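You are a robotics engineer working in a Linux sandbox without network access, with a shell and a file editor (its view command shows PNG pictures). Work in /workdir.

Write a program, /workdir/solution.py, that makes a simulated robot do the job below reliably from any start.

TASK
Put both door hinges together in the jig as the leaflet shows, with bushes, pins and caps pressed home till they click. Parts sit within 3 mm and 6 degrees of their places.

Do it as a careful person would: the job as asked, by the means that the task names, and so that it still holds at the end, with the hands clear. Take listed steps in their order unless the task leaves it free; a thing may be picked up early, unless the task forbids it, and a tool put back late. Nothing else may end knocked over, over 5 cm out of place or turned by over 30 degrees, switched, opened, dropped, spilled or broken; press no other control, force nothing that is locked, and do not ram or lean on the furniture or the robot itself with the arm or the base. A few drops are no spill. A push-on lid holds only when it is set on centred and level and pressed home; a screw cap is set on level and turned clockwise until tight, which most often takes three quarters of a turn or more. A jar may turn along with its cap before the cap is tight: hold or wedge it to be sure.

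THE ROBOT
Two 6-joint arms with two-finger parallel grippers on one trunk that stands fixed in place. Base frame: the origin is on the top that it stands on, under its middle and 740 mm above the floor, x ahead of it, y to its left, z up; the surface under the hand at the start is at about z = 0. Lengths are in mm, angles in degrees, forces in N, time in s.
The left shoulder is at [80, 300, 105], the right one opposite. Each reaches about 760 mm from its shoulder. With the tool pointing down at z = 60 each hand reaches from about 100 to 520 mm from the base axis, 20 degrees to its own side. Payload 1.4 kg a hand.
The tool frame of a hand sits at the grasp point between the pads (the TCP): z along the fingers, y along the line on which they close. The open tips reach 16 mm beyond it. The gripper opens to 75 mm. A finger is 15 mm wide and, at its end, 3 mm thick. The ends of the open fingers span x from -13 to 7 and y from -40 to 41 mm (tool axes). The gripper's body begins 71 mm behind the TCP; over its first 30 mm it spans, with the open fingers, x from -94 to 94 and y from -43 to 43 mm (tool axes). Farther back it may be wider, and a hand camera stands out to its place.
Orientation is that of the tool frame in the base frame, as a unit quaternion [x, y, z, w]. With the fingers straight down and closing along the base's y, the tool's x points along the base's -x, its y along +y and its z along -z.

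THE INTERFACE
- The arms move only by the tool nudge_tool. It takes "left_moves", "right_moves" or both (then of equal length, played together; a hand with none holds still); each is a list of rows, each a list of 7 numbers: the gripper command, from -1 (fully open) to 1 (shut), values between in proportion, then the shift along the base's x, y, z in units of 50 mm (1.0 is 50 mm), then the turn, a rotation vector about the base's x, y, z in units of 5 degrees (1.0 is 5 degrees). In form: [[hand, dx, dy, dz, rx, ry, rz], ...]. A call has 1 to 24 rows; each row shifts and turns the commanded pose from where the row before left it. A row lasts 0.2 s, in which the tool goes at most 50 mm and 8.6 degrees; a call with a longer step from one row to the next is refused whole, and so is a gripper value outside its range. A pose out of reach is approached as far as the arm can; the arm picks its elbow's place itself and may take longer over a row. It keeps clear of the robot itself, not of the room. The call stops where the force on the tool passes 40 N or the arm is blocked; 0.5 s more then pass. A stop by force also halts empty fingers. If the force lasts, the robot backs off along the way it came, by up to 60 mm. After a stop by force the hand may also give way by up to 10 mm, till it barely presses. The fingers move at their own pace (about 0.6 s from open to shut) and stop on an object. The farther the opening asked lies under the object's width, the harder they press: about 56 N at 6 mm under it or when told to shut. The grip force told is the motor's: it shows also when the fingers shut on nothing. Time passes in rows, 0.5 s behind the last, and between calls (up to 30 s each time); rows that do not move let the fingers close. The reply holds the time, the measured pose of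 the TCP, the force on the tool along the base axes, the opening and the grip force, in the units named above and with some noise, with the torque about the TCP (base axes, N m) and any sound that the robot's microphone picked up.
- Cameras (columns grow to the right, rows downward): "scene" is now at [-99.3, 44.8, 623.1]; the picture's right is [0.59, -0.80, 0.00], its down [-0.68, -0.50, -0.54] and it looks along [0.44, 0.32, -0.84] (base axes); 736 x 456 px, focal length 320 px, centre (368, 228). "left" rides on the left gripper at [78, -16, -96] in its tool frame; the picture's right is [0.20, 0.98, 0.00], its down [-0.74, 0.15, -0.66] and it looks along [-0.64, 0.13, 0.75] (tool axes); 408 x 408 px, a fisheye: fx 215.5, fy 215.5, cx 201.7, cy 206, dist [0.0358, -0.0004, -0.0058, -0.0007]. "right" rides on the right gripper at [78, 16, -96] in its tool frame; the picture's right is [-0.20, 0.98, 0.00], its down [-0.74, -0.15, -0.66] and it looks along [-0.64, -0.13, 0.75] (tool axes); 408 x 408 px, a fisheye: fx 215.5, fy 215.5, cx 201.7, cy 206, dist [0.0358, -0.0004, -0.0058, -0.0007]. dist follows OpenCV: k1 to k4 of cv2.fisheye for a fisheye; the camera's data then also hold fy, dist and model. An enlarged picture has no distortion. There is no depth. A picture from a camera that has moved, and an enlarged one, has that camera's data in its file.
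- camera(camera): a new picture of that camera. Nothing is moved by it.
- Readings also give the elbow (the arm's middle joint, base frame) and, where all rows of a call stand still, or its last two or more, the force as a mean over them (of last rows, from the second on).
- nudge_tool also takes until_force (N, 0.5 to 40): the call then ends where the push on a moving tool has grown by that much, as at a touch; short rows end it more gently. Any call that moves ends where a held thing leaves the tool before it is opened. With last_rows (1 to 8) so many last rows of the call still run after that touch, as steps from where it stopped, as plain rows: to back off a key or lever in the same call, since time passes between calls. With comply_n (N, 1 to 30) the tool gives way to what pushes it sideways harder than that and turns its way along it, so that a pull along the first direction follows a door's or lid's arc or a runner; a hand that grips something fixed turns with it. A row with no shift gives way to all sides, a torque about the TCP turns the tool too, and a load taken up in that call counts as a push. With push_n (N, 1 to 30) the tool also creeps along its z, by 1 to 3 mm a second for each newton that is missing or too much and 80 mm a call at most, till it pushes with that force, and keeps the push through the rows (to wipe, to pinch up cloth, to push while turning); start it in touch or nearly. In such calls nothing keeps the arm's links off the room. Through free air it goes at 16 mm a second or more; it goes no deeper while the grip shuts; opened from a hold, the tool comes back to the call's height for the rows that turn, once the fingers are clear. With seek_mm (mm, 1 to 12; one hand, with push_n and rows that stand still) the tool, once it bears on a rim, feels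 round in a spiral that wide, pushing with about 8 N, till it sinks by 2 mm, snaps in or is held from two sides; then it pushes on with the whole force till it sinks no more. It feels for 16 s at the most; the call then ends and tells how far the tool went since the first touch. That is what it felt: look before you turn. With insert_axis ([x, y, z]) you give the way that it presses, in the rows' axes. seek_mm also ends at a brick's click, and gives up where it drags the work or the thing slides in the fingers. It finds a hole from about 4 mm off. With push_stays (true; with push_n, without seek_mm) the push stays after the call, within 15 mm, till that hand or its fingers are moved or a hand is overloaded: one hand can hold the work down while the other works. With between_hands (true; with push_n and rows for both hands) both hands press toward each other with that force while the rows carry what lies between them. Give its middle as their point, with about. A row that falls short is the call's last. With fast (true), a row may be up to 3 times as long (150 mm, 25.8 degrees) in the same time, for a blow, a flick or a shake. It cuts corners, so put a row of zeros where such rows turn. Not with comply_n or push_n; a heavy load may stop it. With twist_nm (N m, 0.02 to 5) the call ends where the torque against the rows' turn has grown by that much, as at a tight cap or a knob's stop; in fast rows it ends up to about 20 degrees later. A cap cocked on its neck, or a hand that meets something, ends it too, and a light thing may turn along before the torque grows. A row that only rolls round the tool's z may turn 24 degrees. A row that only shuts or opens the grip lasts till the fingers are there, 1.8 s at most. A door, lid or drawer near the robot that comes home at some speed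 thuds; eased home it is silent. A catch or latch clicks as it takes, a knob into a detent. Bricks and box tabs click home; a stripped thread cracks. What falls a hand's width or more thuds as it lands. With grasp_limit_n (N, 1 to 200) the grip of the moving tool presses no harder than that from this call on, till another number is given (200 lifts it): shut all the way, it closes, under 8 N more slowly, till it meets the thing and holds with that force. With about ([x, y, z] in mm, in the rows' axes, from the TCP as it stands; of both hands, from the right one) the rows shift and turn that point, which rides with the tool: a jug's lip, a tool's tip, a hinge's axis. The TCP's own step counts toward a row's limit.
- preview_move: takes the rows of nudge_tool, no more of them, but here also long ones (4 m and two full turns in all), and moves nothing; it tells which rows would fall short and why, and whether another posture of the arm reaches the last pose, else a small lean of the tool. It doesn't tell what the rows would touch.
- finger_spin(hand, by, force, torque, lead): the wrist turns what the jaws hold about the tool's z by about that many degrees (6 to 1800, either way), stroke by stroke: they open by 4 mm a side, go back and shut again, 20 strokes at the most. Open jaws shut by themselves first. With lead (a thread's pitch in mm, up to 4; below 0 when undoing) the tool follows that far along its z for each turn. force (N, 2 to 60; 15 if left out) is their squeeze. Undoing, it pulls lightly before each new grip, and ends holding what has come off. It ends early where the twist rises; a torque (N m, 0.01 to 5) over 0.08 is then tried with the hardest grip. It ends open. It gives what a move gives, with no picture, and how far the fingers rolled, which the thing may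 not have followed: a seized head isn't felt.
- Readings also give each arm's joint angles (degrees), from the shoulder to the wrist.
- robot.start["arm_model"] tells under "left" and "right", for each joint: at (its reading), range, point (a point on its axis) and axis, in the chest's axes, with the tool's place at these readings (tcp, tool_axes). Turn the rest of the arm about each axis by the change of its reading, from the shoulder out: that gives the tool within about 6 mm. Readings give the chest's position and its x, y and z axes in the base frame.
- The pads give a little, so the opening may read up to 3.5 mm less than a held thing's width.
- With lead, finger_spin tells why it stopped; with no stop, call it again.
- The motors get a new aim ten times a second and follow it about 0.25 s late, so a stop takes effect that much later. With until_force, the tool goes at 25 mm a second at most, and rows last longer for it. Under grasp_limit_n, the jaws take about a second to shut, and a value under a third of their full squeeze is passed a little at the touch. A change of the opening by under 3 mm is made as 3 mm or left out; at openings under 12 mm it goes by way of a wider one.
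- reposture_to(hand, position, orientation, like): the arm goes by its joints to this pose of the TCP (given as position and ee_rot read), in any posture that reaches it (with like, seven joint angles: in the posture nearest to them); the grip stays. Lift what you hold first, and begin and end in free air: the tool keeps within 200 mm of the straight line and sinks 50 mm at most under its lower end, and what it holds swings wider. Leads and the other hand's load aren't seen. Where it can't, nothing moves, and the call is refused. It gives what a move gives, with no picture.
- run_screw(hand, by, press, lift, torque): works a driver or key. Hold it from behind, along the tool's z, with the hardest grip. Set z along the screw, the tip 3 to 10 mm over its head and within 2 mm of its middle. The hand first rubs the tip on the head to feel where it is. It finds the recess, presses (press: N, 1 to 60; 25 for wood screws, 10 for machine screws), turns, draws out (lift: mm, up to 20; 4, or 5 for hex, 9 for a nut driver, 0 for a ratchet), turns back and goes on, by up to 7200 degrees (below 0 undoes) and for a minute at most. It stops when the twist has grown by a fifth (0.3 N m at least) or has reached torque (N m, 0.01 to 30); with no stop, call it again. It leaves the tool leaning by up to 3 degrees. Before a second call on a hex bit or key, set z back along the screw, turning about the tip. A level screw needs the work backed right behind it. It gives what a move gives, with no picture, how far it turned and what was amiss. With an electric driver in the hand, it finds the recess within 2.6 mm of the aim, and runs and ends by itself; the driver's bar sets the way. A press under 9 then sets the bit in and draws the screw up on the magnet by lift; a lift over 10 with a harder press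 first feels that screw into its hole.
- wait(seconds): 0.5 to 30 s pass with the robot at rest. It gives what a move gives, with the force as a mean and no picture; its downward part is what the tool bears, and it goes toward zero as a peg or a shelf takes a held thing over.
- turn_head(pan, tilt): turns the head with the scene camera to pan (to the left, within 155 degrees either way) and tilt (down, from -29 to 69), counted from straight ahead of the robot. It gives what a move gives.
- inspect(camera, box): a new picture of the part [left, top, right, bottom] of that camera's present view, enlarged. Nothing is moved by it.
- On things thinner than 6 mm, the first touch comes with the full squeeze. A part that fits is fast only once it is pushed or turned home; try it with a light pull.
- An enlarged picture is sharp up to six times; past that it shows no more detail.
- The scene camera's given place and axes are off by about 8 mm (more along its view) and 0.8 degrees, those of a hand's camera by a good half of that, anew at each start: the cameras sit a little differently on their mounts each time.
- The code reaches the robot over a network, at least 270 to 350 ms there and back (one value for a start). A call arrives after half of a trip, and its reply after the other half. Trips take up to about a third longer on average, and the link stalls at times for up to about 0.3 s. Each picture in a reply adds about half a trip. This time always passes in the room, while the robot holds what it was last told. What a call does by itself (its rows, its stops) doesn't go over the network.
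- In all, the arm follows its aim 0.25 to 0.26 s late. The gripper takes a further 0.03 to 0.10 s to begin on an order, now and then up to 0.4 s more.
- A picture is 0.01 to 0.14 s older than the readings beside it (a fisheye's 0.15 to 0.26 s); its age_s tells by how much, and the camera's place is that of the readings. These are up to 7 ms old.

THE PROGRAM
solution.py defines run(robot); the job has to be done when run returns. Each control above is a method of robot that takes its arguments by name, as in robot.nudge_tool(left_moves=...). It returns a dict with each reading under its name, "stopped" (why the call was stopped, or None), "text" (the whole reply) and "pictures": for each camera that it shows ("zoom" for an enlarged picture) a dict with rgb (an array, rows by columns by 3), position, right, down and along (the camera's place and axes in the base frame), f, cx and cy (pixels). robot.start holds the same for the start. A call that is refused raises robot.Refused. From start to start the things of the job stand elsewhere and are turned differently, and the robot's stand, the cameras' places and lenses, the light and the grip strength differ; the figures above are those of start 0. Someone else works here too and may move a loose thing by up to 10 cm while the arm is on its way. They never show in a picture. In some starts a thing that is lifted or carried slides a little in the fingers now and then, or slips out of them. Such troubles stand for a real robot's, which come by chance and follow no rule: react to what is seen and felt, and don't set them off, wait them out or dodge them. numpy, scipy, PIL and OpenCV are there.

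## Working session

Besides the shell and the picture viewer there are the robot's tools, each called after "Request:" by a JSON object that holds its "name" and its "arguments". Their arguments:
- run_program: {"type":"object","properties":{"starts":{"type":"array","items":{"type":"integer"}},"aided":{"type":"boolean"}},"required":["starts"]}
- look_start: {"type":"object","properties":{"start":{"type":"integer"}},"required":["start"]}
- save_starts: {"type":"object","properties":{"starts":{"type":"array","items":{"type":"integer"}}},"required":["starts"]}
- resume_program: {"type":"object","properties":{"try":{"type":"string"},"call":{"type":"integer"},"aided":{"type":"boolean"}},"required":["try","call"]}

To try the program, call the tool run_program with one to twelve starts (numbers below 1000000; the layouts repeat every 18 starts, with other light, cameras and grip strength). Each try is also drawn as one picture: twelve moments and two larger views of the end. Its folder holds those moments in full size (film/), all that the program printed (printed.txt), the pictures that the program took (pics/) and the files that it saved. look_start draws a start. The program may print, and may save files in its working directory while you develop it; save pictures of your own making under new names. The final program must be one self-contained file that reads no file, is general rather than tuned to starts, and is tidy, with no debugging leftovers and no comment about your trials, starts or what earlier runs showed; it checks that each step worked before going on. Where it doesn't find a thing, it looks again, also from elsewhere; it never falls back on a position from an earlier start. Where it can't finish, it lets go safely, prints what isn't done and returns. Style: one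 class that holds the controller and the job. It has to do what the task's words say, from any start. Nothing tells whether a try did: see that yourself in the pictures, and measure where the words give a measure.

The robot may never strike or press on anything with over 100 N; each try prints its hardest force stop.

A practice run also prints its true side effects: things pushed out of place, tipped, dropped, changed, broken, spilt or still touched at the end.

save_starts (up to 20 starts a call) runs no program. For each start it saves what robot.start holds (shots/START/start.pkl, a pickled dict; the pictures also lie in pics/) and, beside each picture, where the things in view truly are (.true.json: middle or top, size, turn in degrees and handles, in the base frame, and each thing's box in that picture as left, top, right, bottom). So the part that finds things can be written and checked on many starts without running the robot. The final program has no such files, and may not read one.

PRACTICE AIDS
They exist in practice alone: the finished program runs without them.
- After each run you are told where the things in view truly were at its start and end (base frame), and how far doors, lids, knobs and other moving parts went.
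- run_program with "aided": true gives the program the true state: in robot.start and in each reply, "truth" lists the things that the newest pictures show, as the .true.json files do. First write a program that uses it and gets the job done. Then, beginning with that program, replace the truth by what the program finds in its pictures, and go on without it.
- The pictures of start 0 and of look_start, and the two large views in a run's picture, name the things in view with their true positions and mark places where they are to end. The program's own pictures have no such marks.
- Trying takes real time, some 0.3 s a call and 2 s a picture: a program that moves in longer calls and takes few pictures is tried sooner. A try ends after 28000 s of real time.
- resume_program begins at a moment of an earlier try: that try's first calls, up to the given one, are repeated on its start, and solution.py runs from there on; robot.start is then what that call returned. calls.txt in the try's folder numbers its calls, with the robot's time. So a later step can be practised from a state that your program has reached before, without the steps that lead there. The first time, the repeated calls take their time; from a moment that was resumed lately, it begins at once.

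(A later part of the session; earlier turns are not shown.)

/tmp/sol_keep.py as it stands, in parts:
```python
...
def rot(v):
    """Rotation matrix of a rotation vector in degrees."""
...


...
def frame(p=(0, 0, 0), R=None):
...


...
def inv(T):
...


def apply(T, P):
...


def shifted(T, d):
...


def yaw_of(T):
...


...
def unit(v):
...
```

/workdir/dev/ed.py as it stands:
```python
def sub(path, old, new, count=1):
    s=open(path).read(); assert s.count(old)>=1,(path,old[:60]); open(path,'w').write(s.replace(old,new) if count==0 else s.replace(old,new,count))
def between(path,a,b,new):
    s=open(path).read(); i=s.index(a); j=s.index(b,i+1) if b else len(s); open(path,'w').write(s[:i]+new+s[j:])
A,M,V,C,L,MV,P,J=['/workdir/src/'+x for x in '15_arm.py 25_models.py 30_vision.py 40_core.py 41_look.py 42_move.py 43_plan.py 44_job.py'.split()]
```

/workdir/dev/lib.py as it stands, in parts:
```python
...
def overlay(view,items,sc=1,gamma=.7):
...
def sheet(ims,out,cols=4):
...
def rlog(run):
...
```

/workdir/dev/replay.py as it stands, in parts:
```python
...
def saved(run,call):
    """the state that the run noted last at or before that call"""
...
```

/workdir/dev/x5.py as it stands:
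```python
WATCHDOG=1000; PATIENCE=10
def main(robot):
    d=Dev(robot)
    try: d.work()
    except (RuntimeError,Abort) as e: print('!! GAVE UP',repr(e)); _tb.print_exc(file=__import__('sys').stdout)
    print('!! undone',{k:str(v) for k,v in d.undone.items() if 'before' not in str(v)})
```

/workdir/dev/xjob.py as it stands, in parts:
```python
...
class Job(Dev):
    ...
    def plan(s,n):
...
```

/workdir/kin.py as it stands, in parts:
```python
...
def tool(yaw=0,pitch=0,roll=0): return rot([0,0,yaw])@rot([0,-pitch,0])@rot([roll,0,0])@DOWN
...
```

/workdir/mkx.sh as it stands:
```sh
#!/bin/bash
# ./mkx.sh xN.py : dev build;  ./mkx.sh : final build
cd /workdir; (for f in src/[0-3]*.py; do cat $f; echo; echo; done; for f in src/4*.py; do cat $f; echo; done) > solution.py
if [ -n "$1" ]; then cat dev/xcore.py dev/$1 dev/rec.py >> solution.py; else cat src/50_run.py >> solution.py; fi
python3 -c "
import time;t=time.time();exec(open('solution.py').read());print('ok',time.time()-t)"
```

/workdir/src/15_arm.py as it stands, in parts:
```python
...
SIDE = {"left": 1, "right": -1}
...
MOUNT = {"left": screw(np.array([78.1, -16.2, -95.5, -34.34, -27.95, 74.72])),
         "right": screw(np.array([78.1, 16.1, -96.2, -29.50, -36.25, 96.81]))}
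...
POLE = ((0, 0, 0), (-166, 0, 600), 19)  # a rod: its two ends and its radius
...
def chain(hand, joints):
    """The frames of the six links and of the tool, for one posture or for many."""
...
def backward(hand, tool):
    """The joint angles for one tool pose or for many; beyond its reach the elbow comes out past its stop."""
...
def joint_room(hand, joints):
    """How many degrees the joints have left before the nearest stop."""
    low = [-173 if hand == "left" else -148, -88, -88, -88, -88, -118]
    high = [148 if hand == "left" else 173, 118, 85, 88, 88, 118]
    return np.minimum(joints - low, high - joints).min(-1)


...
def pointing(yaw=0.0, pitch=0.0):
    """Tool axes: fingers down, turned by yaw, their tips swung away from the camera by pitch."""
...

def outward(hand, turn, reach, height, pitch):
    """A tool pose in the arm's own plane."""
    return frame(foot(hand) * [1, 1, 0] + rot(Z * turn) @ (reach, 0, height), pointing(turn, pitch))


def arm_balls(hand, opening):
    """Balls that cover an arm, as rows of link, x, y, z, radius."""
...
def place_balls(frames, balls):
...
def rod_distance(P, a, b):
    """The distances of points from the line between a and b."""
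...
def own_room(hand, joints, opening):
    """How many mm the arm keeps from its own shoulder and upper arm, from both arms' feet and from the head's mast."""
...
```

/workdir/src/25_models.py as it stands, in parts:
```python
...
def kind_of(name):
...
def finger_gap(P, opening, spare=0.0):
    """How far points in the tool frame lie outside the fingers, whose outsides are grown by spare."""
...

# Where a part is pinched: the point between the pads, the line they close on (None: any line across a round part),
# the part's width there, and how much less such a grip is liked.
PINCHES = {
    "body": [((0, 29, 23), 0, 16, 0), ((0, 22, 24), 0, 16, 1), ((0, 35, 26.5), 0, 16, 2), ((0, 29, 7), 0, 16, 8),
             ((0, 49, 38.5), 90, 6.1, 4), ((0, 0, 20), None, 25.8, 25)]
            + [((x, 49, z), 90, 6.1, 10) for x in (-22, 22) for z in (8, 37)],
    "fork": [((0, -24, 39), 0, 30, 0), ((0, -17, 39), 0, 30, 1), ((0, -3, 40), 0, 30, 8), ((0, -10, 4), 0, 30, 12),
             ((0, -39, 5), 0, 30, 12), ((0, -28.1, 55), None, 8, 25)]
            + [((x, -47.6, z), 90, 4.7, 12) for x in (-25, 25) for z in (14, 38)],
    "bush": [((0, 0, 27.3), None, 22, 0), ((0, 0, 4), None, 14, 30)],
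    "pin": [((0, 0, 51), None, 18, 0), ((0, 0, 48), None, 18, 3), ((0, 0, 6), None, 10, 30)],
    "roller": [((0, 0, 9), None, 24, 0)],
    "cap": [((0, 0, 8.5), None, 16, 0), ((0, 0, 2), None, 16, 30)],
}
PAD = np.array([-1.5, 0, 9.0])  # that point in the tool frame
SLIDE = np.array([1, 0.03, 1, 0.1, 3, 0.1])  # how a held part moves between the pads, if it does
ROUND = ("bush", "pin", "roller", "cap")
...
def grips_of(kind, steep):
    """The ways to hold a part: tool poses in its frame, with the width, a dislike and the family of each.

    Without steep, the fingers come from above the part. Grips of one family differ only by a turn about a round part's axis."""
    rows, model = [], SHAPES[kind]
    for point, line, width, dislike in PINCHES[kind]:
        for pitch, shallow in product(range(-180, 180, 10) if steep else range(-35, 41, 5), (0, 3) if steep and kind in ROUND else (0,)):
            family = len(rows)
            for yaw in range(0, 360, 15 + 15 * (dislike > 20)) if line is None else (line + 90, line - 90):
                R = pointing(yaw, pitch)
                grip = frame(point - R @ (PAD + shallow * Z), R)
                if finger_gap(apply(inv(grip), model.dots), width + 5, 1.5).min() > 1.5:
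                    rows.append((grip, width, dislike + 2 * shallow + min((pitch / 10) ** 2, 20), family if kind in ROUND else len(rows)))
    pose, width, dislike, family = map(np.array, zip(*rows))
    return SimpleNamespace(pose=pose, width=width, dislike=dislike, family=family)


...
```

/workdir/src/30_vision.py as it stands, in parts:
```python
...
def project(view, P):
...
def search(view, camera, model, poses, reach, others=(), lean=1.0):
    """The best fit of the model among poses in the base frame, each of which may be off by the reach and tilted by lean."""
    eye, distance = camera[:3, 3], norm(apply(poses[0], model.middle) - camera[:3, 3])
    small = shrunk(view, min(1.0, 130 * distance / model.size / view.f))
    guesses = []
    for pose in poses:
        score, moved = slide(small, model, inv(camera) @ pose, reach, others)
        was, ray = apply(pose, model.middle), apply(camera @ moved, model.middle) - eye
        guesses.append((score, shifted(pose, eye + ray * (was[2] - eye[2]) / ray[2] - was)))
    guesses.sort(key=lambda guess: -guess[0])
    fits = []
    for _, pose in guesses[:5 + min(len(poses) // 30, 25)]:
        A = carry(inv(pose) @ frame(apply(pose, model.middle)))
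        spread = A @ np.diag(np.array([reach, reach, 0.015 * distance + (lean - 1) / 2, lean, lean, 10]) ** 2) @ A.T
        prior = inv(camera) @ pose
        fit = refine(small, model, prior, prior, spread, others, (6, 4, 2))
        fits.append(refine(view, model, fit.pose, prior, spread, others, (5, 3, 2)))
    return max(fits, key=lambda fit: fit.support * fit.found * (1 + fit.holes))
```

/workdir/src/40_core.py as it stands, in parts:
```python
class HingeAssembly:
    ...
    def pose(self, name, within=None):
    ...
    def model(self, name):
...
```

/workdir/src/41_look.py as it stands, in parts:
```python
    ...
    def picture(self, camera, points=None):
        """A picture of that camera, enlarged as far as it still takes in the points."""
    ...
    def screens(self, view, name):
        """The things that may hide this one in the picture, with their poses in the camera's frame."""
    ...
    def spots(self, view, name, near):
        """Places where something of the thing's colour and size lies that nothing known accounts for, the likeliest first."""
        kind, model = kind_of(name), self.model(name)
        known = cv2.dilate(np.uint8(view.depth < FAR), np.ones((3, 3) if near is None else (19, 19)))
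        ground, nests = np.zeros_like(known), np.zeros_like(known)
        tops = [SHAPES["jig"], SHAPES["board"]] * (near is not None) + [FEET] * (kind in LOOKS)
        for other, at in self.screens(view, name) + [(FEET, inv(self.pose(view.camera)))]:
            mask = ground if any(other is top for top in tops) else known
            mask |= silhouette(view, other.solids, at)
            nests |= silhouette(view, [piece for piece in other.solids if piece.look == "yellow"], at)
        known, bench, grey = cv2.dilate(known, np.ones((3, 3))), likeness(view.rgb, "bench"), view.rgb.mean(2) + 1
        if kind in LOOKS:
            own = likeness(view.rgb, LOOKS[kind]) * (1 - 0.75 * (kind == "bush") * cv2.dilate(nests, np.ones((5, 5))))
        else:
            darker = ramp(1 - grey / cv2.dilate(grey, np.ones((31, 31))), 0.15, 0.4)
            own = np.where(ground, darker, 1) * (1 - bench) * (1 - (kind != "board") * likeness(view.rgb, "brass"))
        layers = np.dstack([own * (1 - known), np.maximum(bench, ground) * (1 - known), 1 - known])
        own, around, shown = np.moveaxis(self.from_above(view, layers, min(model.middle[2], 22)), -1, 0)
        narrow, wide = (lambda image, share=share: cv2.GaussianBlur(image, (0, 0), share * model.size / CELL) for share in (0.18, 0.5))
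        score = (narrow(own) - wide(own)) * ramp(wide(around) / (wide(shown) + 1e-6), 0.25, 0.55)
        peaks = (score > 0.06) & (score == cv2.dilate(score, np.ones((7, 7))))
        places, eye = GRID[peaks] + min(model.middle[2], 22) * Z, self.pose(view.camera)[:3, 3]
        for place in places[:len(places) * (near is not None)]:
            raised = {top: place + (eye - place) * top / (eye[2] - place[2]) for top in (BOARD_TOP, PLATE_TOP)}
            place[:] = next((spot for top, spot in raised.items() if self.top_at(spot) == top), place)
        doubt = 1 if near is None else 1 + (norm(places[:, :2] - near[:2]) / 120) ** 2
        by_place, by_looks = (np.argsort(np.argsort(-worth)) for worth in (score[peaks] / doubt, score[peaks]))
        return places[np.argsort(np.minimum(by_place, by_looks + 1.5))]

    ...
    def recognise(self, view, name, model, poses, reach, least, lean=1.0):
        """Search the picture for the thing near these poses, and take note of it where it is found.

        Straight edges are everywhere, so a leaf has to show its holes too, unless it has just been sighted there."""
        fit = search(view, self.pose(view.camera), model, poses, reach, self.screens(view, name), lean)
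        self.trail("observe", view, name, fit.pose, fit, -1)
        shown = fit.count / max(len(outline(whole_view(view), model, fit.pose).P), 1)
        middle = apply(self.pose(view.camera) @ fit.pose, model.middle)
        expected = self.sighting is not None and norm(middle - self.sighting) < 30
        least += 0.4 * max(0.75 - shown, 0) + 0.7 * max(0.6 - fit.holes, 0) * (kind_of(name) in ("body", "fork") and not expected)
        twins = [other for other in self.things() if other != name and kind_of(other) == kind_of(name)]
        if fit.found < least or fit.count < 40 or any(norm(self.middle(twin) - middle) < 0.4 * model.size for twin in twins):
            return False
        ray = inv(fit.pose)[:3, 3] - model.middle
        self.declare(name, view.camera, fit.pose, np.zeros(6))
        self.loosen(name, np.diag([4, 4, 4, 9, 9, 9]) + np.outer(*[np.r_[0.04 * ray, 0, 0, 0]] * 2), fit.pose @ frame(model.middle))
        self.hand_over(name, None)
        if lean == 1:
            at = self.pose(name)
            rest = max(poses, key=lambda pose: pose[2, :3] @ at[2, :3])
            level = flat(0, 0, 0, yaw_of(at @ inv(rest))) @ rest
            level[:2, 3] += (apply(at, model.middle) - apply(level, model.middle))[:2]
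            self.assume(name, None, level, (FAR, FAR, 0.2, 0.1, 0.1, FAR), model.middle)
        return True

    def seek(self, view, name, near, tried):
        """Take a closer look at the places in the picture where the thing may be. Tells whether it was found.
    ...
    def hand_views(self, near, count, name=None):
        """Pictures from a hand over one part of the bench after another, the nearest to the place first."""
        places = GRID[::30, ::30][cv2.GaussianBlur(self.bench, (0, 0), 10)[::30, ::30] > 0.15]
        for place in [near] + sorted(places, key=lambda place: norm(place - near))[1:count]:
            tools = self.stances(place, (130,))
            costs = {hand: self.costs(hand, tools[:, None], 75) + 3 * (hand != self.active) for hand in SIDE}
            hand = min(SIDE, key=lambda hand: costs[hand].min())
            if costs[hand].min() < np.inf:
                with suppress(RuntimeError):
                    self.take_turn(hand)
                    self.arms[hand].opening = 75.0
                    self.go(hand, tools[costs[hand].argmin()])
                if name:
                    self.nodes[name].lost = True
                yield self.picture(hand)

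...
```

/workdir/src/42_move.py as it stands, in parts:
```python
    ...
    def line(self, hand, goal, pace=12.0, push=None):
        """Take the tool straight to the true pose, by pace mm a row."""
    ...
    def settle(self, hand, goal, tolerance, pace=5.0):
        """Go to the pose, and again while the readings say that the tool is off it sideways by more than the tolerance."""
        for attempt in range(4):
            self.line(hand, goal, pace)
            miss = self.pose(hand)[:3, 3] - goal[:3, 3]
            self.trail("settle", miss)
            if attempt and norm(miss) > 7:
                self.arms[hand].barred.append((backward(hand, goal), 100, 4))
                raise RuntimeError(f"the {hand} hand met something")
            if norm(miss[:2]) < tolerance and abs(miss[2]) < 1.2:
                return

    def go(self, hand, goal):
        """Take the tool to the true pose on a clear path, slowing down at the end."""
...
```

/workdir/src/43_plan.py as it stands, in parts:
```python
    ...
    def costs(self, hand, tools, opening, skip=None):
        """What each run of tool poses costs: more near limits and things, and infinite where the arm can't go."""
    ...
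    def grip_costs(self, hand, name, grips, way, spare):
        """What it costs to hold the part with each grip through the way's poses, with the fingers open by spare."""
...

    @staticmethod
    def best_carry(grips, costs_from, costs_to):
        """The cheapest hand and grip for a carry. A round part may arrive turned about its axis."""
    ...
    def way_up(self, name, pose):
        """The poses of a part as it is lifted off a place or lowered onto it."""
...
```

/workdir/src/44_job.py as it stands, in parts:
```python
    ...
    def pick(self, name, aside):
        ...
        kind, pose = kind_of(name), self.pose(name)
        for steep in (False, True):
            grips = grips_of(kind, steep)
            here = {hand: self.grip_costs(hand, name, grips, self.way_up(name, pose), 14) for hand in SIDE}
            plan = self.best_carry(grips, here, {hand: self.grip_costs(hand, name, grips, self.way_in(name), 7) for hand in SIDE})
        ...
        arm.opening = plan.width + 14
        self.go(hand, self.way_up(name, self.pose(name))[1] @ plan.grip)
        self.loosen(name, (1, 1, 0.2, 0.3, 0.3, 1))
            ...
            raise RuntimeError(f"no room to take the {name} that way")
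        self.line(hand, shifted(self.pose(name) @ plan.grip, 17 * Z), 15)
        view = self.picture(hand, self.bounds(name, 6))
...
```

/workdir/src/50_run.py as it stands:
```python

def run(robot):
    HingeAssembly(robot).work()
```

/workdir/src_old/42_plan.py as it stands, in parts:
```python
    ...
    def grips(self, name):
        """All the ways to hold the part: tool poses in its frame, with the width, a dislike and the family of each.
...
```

```bash
cd /workdir && cat > /tmp/e1.py <<'E'
exec(open('dev/ed.py').read())
sub(MV,'''re.search(r"\\(row (\\d+):[^()]*short by", reply["text"])''','''re.search(r"\\(row (\\d+):.*?short by", reply["text"])''')
sub(A,'high = [148 if hand == "left" else 173, 118, 85, 88, 88, 118]','high = [148 if hand == "left" else 173, 118, 85, 85.5, 88, 118]')
sub(MV,'''                self.arms[hand].barred.append((backward(hand, goal), 100, 4))
''','''                self.arms[hand].barred.append((backward(hand, goal), 100, 4))
                self.arms[hand].steady = 0
''')
sub(L,'''            costs = {hand: self.costs(hand, tools[:, None], 75) + 3 * (hand != self.active) for hand in SIDE}
''','''            costs = {hand: self.costs(hand, tools[:, None], 75) + 20 * hides(hand, tools, place) + 3 * (hand != self.active)
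                     + self.chance.uniform(0, 1.5, len(tools)) for hand in SIDE}
''')
s=open(A).read()
s+='''

def hides(hand, tools, point):
    """For each tool pose, how much the arm or the mast stands between the hand's camera and the point, from 0 to 1."""
    balls, eyes = arm_balls(hand, 75), (tools @ MOUNT[hand])[:, None, :3, 3]
    balls = balls[balls[:, 0] < 3]
    gap = (rod_distance(place_balls(chain(hand, backward(hand, tools)), balls), eyes, point) - balls[:, 4]).min(1)
    gap = np.minimum(gap, rod_distance(np.linspace(*POLE[:2], 30), eyes, point).min(1) - POLE[2])
    return np.clip(1 - gap / 40, 0, 1)
'''
open(A,'w').write(s)
E
python3 /tmp/e1.py; sed -n '30,60p' dev/replay.py; cat dev/t10.py | head -40; cat dev/lib.py | head -50
```

```text
            except AssertionError as e: print('DIVERGED',e,file=sys.stderr)
        pickle.dump({k:v for k,v in vars(d).items() if k!='robot'},open(cache,'wb'))
    c=HingeAssembly(r); fresh={h:vars(a) for h,a in c.arms.items()}; vars(c).update(pickle.load(open(cache,'rb')))
    for h,a in c.arms.items():
        for k,v in fresh[h].items(): vars(a).setdefault(k,v)
    r.upto=10**6; r.log=[0]*(upto+1)
    return c
def saved(run,call):
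    """the state that the run noted last at or before that call"""
    import zlib
    r=Fake(run,10**6); k,_,blob=[n for n in rlog(run)[2] if n[1]=='state' and n[0]<=call][-1]
    c=HingeAssembly(r); fresh={h:vars(a) for h,a in c.arms.items()}; vars(c).update(pickle.loads(zlib.decompress(blob))); c.bench=np.float32(c.bench)/255
    for h,a in c.arms.items():
        for key,v in fresh[h].items(): vars(a).setdefault(key,v)
    for h in SIDE:
        for kind,sg in ERRORS.items():
            if f'{h} {kind}' not in c.nodes: c.declare(f'{h} {kind}',None,np.zeros(6),sg)
    r.log=[0]*(k+1); return c
from lib import *
import os,re
rows=pickle.load(open('/tmp/rows.pkl','rb')); want={(r[0],r[1],r[2]):r for r in rows}
out=[]; ims=[]
for run in sorted({r[0] for r in rows}):
    p='../runs/'+run
    G={c:white_balance(cv2.imread(p+'/pics/000_%s.png'%c)[:,:,::-1]) for c in('left','right','scene')}
    done=set()
    for o in observations(run):
        k=(run,o.call,o.name)
        if k not in want or k in done: continue
        done.add(k); r=want[k]
        d=json.load(open(o.file[:-4]+'.json')); d['rgb']=cv2.imread(o.file)[:,:,::-1]*G[o.cam]; v=mkview(d)
        dist=norm(o.pose[:3,3])
        if v.f>5.5*dist: v=shrunk(v,5*dist/v.f)
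        line=outline(v,o.model,o.pose,o.others)
        if len(line.P)<8: continue
        off,st=edge_peaks(v,line,2); hit=(np.minimum(st/.3,1)*np.exp(-.5*(off/.8)**2)).max(1)
        ang=np.arctan2(line.normal[:,1],line.normal[:,0]); same=np.exp(4*(np.cos(2*(ang[:,None]-ang))-1))@line.weight
        w=line.weight/(same+5); even=hit@w/w.sum(); curved=hit[line.hole].mean() if line.hole.sum()>5 else -1
        out.append(r+(hit@line.weight/line.weight.sum(),even,curved))
        if r[5]>=.56+.4*max(.75-r[7],0)-.04 and (even<.62 or r[7]<.5):
            im=cv2.resize(overlay(v,[(o.model,o.pose)],1,.6),(210,170)); cv2.putText(im,'%s %d f%.2f e%.2f c%.2f'%(run[1:3]+run[9:],o.call,r[5],even,curved),(2,12),0,.4,(255,0,255)); cv2.putText(im,'s%.2f r%.2f'%(r[7],r[9]),(2,165),0,.4,(255,0,255)); ims.append(im)
pickle.dump(out,open('/tmp/rows2.pkl','wb')); sheet(ims[:42],'view/a.png',6); print(len(ims))
A=np.array([r[5:] for r in out if r[10]<50 and r[7]>.9 and r[9]>.8]); print(len(A)); print(np.percentile(A[:,[0,6,7,8]],[0,3,10,50,100],axis=0))
import glob,json,sys,pickle,time
for _f in sorted(glob.glob('/workdir/src/[0-3]*.py')): exec(compile(open(_f).read(),_f,'exec'))
np.set_printoptions(precision=2,suppress=True,linewidth=170)
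def load(path):
    path=path[:-4] if path.endswith('.png') else path
    d=json.load(open(path+'.json')); d['rgb']=cv2.imread(path+'.png')[:,:,::-1].copy()
    return mkview(d)
def mkview(picture):
    u, _, v = np.linalg.svd(np.array([picture["right"], picture["down"], picture["along"]], float).T)
    rgb = cv2.GaussianBlur(np.asarray(picture["rgb"], np.float32), (0, 0), 0.8)
    V=view_of(rgb,float(picture['f']),np.array([picture["cx"], picture["cy"]], float) - 0.5,np.full(rgb.shape[:2],1e6,np.float32)); V.pose=frame(picture["position"], u @ v); return V
def zooms(run): return sorted(glob.glob(f'/workdir/runs/{run}_*/pics/*zoom.png'))
def overlay(view,items,sc=1,gamma=.7):
    im=cv2.resize((255*(view.rgb[:,:,::-1]/255.)**gamma).astype(np.uint8),None,fx=sc,fy=sc,interpolation=cv2.INTER_CUBIC)
    for k,(m,T) in enumerate(items):
        l=outline(view,m,T,[x for j,x in enumerate(items) if j!=k])
        for (u,v),a in zip((l.uv+.5)*sc-.5,l.alone):
            cv2.circle(im,(int(u*16),int(v*16)),10,[(255,0,255) if a else (0,0,255),(255,255,0),(0,255,0),(0,255,255),(255,128,0)][k%5],-1,cv2.LINE_AA,4)
    return im
def sheet(ims,out,cols=4):
    H=max(i.shape[0] for i in ims);W=max(i.shape[1] for i in ims)
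    M=np.zeros(((len(ims)+cols-1)//cols*H,cols*W,3),np.uint8)
    for k,i in enumerate(ims): M[k//cols*H:k//cols*H+i.shape[0],k%cols*W:k%cols*W+i.shape[1]]=i
    cv2.imwrite('/workdir/'+out,M)
def shapefit(views,make,par,free,poses,rounds=(4,3,3,2,2),others=None,sig=(30,30,30,10,10,10),priors=None,shared=False,each=False):
    """joint fit of shape numbers and poses; model derivative by nearest outline point"""
    from scipy.spatial import cKDTree
    par=dict(par); poses=list(poses); others=others or [()]*len(views); priors=priors or list(poses)
    for reach in rounds:
        nf=len(free); Js=[];rs=[]
        for n,(v,o) in enumerate(zip(views,others)):
            if each: m=make(par,n); ms=[make({**par,k:par[k]+.05},n) for k in free]
            elif n==0: m=make(par); ms=[make({**par,k:par[k]+.05}) for k in free]
            poses[n]=refine(v,m,poses[n],priors[n],sig,o,(reach,)).pose if not shared else poses[n]
            T=poses[n]; l=outline(v,m,T,o); off,st=edge_peaks(v,l,reach); vote=st*np.exp(-.5*(off/(.45*reach))**2)
            e=(vote*off).sum(1)/(vote.sum(1)+1e-9); w=np.sqrt(vote.max(1)*l.weight)
            J=np.zeros((len(e),nf+6*len(views)))
            for j,mm in enumerate(ms):
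                l2=outline(v,mm,T,o); d,i=cKDTree(np.c_[l2.P,l2.normal*3]).query(np.c_[l.P,l.normal*3])
                J[:,j]=np.where(d<.4,((l2.uv[i]-l.uv)*l.normal).sum(1)/.05,0)
            C=apply(T,l.P); g=np.c_[l.normal,-(l.normal*C[:,:2]).sum(1)/C[:,2]]*(v.f/C[:,2:])@T[:3,:3]
            k=0 if shared else n
            J[:,nf+6*k:nf+6*k+6]=np.c_[g,np.radians(np.cross(l.P,g))]
            Js.append(J*w[:,None]);rs.append(e*w)
        J=np.vstack(Js);r=np.concatenate(rs);A=J.T@J+np.diag(np.r_[np.full(nf,1.),np.tile(1/np.array(sig,float)**2*.1,len(views))]);d=np.linalg.solve(A,J.T@r)
        for j,k in enumerate(free): par[k]+=float(np.clip(d[j],-.8,.8))
        poses=[T@screw(d[nf+6*(0 if shared else n):][:6]) for n,T in enumerate(poses)]
    sd=np.sqrt(np.diag(np.linalg.inv(A)))*.4
    print('rms %.2f'%r.std(),' '.join('%s=%.2f~%.2f'%(k,par[k],sd[j]) for j,k in enumerate(free)))
    return par,poses
```

```bash
cd /workdir/dev && cat > t12.py <<'E'
"""t12.py: replay searches: run:call:name ..."""
from replay import *
ims=[]
for arg in sys.argv[1:]:
    run,call,name=arg.split(':'); name=name.replace('_',' '); call=int(call)
    c=saved(run,call); k=len(c.robot.log)-1; src=c.robot.rec[k][1]['camera']
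    c.robot.log=[0]*k; view=c.picture(src); c.sighting=None
    def trail(what,*a):
        if what=='observe':
            v,n,_,fit,_=a; T=c.pose(v.camera)@fit.pose
            print('  #%d found %.2f holes %.2f n %d sup %.0f'%(len(c.robot.log)-1,fit.found,fit.holes,fit.count,fit.support),apply(T,c.model(n).middle),'down',-T[2,:3],'%.0fs'%(time.time()-t0),flush=True)
            im=overlay(v,[(c.model(n),fit.pose)],1,.6); uv=project(v,apply(fit.pose,c.model(n).middle)).astype(int); h=130
            im=np.pad(im,((h,h),(h,h),(0,0)))[max(uv[1],0):max(uv[1],0)+2*h,max(uv[0],0):max(uv[0],0)+2*h].copy()
            if im.size: cv2.putText(im,'%s #%d %.2f %.2f'%(run[-2:],len(c.robot.log)-1,fit.found,fit.holes),(2,12),0,.4,(255,0,255)); ims.append(im)
    c.trail=trail; t0=time.time(); orig=c.spots; c.spots=lambda *a: orig(*a)[:int(os.environ.get('N',1))]
    print(arg,c.seek(view,name,c.nodes[name].misses[0],{}))
sheet(ims,'view/a.png',5)
E
python3 t12.py 038_start37:316:fork_1 038_start37:337:fork_1 038_start39:46:body_0 038_start39:53:body_0 038_start36:158:body_1
```

```text
  #317 found 0.60 holes 0.42 n 326 sup 109 [174.32 -67.16  33.01] down [-0.78  0.12  0.61] 32s
038_start37:316:fork_1 False
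  #338 found 0.55 holes 0.19 n 172 sup 52 [170.88 -70.72  17.62] down [-0.86  0.22  0.46] 5s
038_start37:337:fork_1 False
  #47 found 0.72 holes 0.49 n 165 sup 70 [ 154.38 -234.74   27.56] down [-0.96 -0.28 -0.05] 17s
038_start39:46:body_0 False
  #54 found 0.77 holes 0.78 n 230 sup 101 [ 146.68 -235.69   27.33] down [ 0.95 -0.32 -0.01] 3s
038_start39:53:body_0 True
038_start36:158:body_1 False
```

View /workdir/view/a.png

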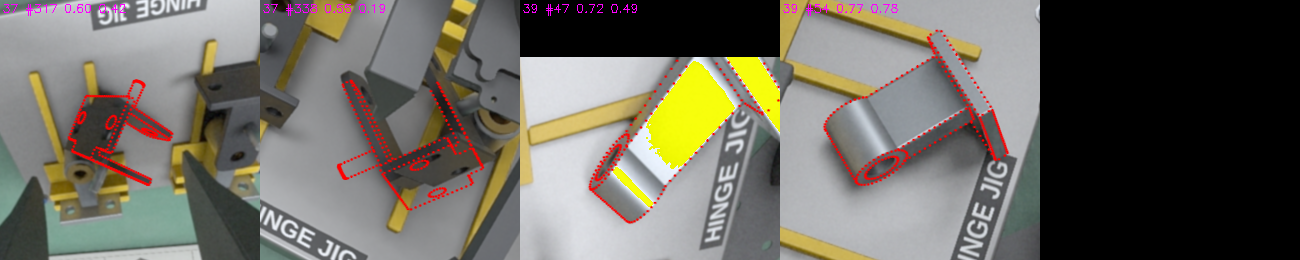

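```bash
cd /workdir && cat > /tmp/e2.py <<'E'
exec(open('dev/ed.py').read())
sub(V,'''    return max(fits, key=lambda fit: fit.support * fit.found * (1 + fit.holes))''','''    return max(fits, key=worth)


def worth(fit):
    return fit.support * fit.found * (1 + fit.holes)''')
sub(L,'''        fit = search(view, self.pose(view.camera), model, poses, reach, self.screens(view, name), lean)
''','''        camera, others = self.pose(view.camera), self.screens(view, name)
        fit = search(view, camera, model, poses, reach, others, lean)
        if lean > 1 and fit.found > 0.45:  # it may be propped up, and a leaf looks much the same from either side
            centre = frame(model.dots.mean(0))
            poses = [camera @ fit.pose @ centre @ frame(R=rot(turn) @ rot(Y * flip)) @ inv(centre)
                     for turn in self.chance.normal(0, 12, (200, 3)) for flip in (0, 180)]
            fit = max(fit, search(view, camera, model, poses, reach / 2, others, lean), key=worth)
''')
sub(L,"middle = apply(self.pose(view.camera) @ fit.pose, model.middle)","middle = apply(camera @ fit.pose, model.middle)")
sub(L,"by_place, by_looks = (np.argsort(np.argsort(-worth)) for worth in (score[peaks] / doubt, score[peaks]))","by_place, by_looks = (np.argsort(np.argsort(-value)) for value in (score[peaks] / doubt, score[peaks]))")
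E
python3 /tmp/e2.py; cd dev; python3 t12.py 038_start37:316:fork_1 038_start37:337:fork_1 038_start39:46:body_0 038_start39:53:body_0 038_start36:154:body_1
```

```text
  #317 found 0.75 holes 0.60 n 358 sup 150 [186.   -78.24  46.91] down [ 0.78  0.12 -0.62] 36s
038_start37:316:fork_1 True
  #338 found 0.53 holes 0.50 n 294 sup 77 [184.43 -78.44  33.97] down [ 0.86  0.14 -0.48] 9s
038_start37:337:fork_1 False
  #47 found 0.77 holes 0.52 n 193 sup 88 [ 139.91 -235.05   27.09] down [ 0.96 -0.28  0.03] 21s
038_start39:46:body_0 True
  #54 found 0.77 holes 0.78 n 230 sup 101 [ 146.69 -235.7    27.31] down [ 0.95 -0.32 -0.01] 6s
038_start39:53:body_0 True
  #155 found 0.79 holes 0.71 n 235 sup 116 [249.78 328.16  34.91] down [-0.84 -0.45 -0.3 ] 21s
038_start36:154:body_1 True
```

View /workdir/view/a.png

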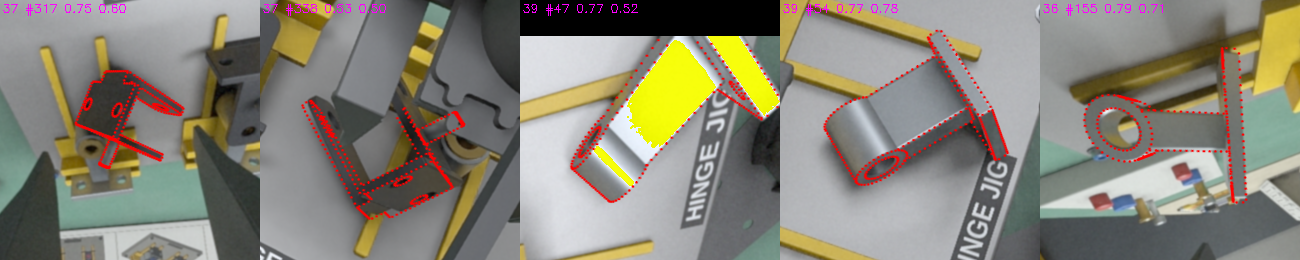

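```bash
cd /workdir/dev && python3 show.py 038_start36 127 147 3 0.9; python3 - <<'E'
from replay import *
c=saved('038_start36',128); name='body 1'
print(c.pose(name).round(2)); print('jig',c.pose('jig')[:3,3],yaw_of(c.pose('jig')),'board',c.pose('board')[:3,3])
d,log,notes=rlog('038_start36')
for k in (130,132,134,135):
    r=log[k][2]; T=frame(r['left_position'],Rotation.from_quat(r['left_ee_rot']).as_matrix()); q=backward('left',T); print(k,q,T[:3,2],T[:3,0],own_room('left',q,20),r['left_ft_force'],r['left_moment'])
E
```

```text
6
[[  0.32  -0.92   0.24 256.83]
 [ -0.09  -0.28  -0.96 365.4 ]
 [  0.94   0.29  -0.17  33.23]
 [  0.     0.     0.     1.  ]]
jig [211.82 305.07   0.07] 89.69922753906164 board [290.66 572.45   0.24]
130 [-26.83  15.11  27.37  85.27  18.08  47.49] [-0.38  0.54 -0.75] [-0.04  0.8   0.59] 86.5789378676723 [-3.2, 1.6, 0.2] [-0.01, -0.05, 0.03]
132 [-26.73  16.29  27.61  85.52  18.8   47.59] [-0.39  0.56 -0.73] [-0.02  0.79  0.61] 86.44066326634845 [3.4, -4.0, 14.8] [0.03, -0.11, 0.0]
134 [-24.97  16.25  29.45  85.81  20.59  50.47] [-0.41  0.58 -0.7 ] [0.04 0.78 0.62] 84.47026410380855 [4.7, -5.0, 17.5] [0.08, -0.17, -0.05]
135 [-24.91  16.35  29.68  85.69  20.76  50.68] [-0.42  0.58 -0.7 ] [0.04 0.78 0.63] 84.51272849135017 [5.1, -3.8, 18.2] [0.06, -0.13, -0.03]
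```

View /workdir/view/a.png

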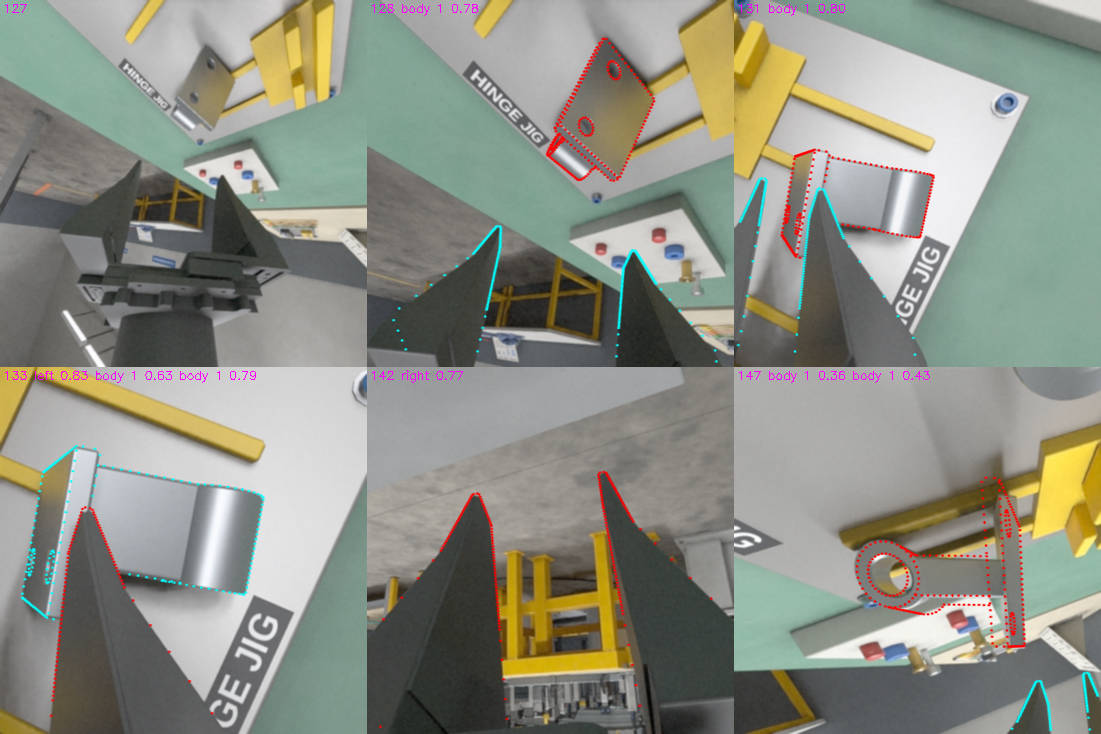

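```bash
cd /workdir && cat > /tmp/e3.py <<'E'
exec(open('dev/ed.py').read())
sub(P,'''    @staticmethod
    def best_carry(''','''    def snags(self, name, grips):
        """An infinite cost for each grip whose open fingers would meet the part on their way down to it."""
        dots = (self.model(name).dots - grips.pose[:, None, :3, 3]) @ grips.pose[:, :3, :3]
        up = unit((self.pose(name) @ grips.pose)[:, None, 2, :3] * (1, 0, 1))
        gaps = [finger_gap(dots - rise * up, grips.width[:, None] + 12).min(1) for rise in (6, 12, 20, 30, 42)]
        return np.where(np.min(gaps, axis=0) > 0.5, 0, np.inf)

    @staticmethod
    def best_carry(''')
sub(J,"here = {hand: self.grip_costs(hand, name, grips, self.way_up(name, pose), 14) for hand in SIDE}",
"here = {hand: self.grip_costs(hand, name, grips, self.way_up(name, pose), 14) + self.snags(name, grips) for hand in SIDE}")
sub(J,"self.go(hand, self.way_up(name, self.pose(name))[1] @ plan.grip)","self.go(hand, backed(self.pose(name) @ plan.grip, self.way_up(name, pose)[1][2, 3] - pose[2, 3]))")
sub(J,"self.line(hand, shifted(self.pose(name) @ plan.grip, 17 * Z), 15)","self.line(hand, backed(self.pose(name) @ plan.grip, 17), 15)")
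sub(A,'''def outward(hand''','''def backed(tool, by):
    """The tool drawn back from a grip, as nearly straight up as it can go between its pads."""
    return shifted(tool, by * unit(Z - tool[2, 1] * tool[:3, 1]))


def outward(hand''')
E
python3 /tmp/e3.py; cd dev; cat > t13.py <<'E'
from replay import *
for run,call,name in (('038_start36',128,'body 1'),('038_start36',9,'body 0'),('038_start37',250,'fork 0'),('038_start37',134,'bush 0'),('038_start37',210,'bush 1')):
    c=saved(run,call)
    for steep in (0,1):
        g=grips_of(kind_of(name),bool(steep)); t=time.time(); s=c.snags(name,g); t=time.time()-t
        here={h:c.grip_costs(h,name,g,c.way_up(name,c.pose(name)),14) for h in SIDE}
        print(run,name,steep,len(s),np.isinf(s).sum(),'%.2fs'%t,[(np.isfinite(here[h]).sum(),np.isfinite(here[h]+s).sum()) for h in SIDE])
E
python3 t13.py
```

```text
038_start36 body 1 0 128 78 0.01s [(np.int64(0), np.int64(0)), (np.int64(2), np.int64(2))]
038_start36 body 1 1 252 126 0.01s [(np.int64(0), np.int64(0)), (np.int64(1), np.int64(1))]
038_start36 body 0 0 128 0 0.01s [(np.int64(59), np.int64(59)), (np.int64(37), np.int64(37))]
038_start36 body 0 1 252 11 0.03s [(np.int64(35), np.int64(35)), (np.int64(20), np.int64(20))]
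038_start37 fork 0 0 302 2 0.02s [(np.int64(44), np.int64(44)), (np.int64(41), np.int64(41))]
038_start37 fork 0 1 386 19 0.06s [(np.int64(21), np.int64(21)), (np.int64(27), np.int64(27))]
038_start37 bush 0 0 384 0 0.01s [(np.int64(0), np.int64(0)), (np.int64(213), np.int64(213))]
038_start37 bush 0 1 2268 0 0.11s [(np.int64(1), np.int64(1)), (np.int64(264), np.int64(264))]
038_start37 bush 1 0 384 0 0.01s [(np.int64(0), np.int64(0)), (np.int64(0), np.int64(0))]
038_start37 bush 1 1 2268 0 0.10s [(np.int64(0), np.int64(0)), (np.int64(25), np.int64(25))]
```

```bash
cd /workdir && cat > /tmp/e4.py <<'E'
exec(open('dev/ed.py').read())
between(M,'# Where a part is pinched','PAD = np.array','''# Where a part is pinched: the point between the pads, the line they close on (None: any line across a round part),
# the part's width there, and how much less such a grip is liked.
PINCHES = {
    "body": [((0, 29, 23), "x", 16, 0), ((0, 22, 24), "x", 16, 1), ((0, 35, 26.5), "x", 16, 2), ((0, 29, 7), "x", 16, 8),
             ((0, 49, 38.5), "y", 6.1, 4), ((0, 0, 20), None, 25.8, 25), ((0, 25, 14.85), "z", 29.7, 20)]
            + [((x, 49, z), "y", 6.1, 10) for x in (-22, 22) for z in (8, 37)],
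    "fork": [((0, -24, 39), "x", 30, 0), ((0, -17, 39), "x", 30, 1), ((0, -3, 40), "x", 30, 8), ((0, -10, 4), "x", 30, 12),
             ((0, -39, 5), "x", 30, 12), ((0, -28.1, 55), None, 8, 25), ((0, -12, 22), "z", 44, 20)]
            + [((x, -47.6, z), "y", 4.7, 12) for x in (-25, 25) for z in (14, 38)],
    "bush": [((0, 0, 27.3), None, 22, 0), ((0, 0, 4), None, 14, 30)],
    "pin": [((0, 0, 51), None, 18, 0), ((0, 0, 48), None, 18, 3), ((0, 0, 6), None, 10, 30)],
    "roller": [((0, 0, 9), None, 24, 0)],
    "cap": [((0, 0, 8.5), None, 16, 0), ((0, 0, 2), None, 16, 30)],
}
LINES = {"x": rot(Z * 90), "y": np.eye(3), "z": rot(Y * 90) @ rot(Z * 90), None: np.eye(3)}  # turns that lay the tool's y on each
''')
sub(M,'''            for yaw in range(0, 360, 15 + 15 * (dislike > 20)) if line is None else (line + 90, line - 90):
                R = pointing(yaw, pitch)
''','''            for yaw in range(0, 360, 180 if line else 15 + 15 * (dislike > 20)):
                R = LINES[line] @ pointing(yaw, pitch)
''')
E
cat dev/ed.py; python3 /tmp/e4.py; sed -n '/^LINES/,+3p' src/25_models.py; cd dev; python3 t13.py
```

```text
def sub(path, old, new, count=1):
    s=open(path).read(); assert s.count(old)>=1,(path,old[:60]); open(path,'w').write(s.replace(old,new) if count==0 else s.replace(old,new,count))
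def between(path,a,b,new):
    s=open(path).read(); i=s.index(a); j=s.index(b,i+1) if b else len(s); open(path,'w').write(s[:i]+new+s[j:])
A,M,V,C,L,MV,P,J=['/workdir/src/'+x for x in '15_arm.py 25_models.py 30_vision.py 40_core.py 41_look.py 42_move.py 43_plan.py 44_job.py'.split()]
LINES = {"x": rot(Z * 90), "y": np.eye(3), "z": rot(Y * 90) @ rot(Z * 90), None: np.eye(3)}  # turns that lay the tool's y on each
PAD = np.array([-1.5, 0, 9.0])  # that point in the tool frame
SLIDE = np.array([1, 0.03, 1, 0.1, 3, 0.1])  # how a held part moves between the pads, if it does
ROUND = ("bush", "pin", "roller", "cap")
038_start36 body 1 0 141 78 0.01s [(np.int64(5), np.int64(5)), (np.int64(2), np.int64(2))]
038_start36 body 1 1 284 130 0.01s [(np.int64(2), np.int64(2)), (np.int64(1), np.int64(1))]
038_start36 body 0 0 141 13 0.01s [(np.int64(59), np.int64(59)), (np.int64(37), np.int64(37))]
038_start36 body 0 1 284 43 0.02s [(np.int64(35), np.int64(35)), (np.int64(20), np.int64(20))]
038_start37 fork 0 0 311 2 0.02s [(np.int64(44), np.int64(44)), (np.int64(41), np.int64(41))]
038_start37 fork 0 1 412 19 0.05s [(np.int64(21), np.int64(21)), (np.int64(27), np.int64(27))]
038_start37 bush 0 0 384 0 0.01s [(np.int64(0), np.int64(0)), (np.int64(213), np.int64(213))]
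038_start37 bush 0 1 2268 0 0.09s [(np.int64(1), np.int64(1)), (np.int64(264), np.int64(264))]
038_start37 bush 1 0 384 0 0.01s [(np.int64(0), np.int64(0)), (np.int64(0), np.int64(0))]
038_start37 bush 1 1 2268 0 0.09s [(np.int64(0), np.int64(0)), (np.int64(25), np.int64(25))]
```

```bash
cd /workdir && sed -i 's/WATCHDOG=1000/WATCHDOG=2400/' dev/x5.py && ./mkx.sh x5.py
```

```text
ok 1.3685219287872314
```

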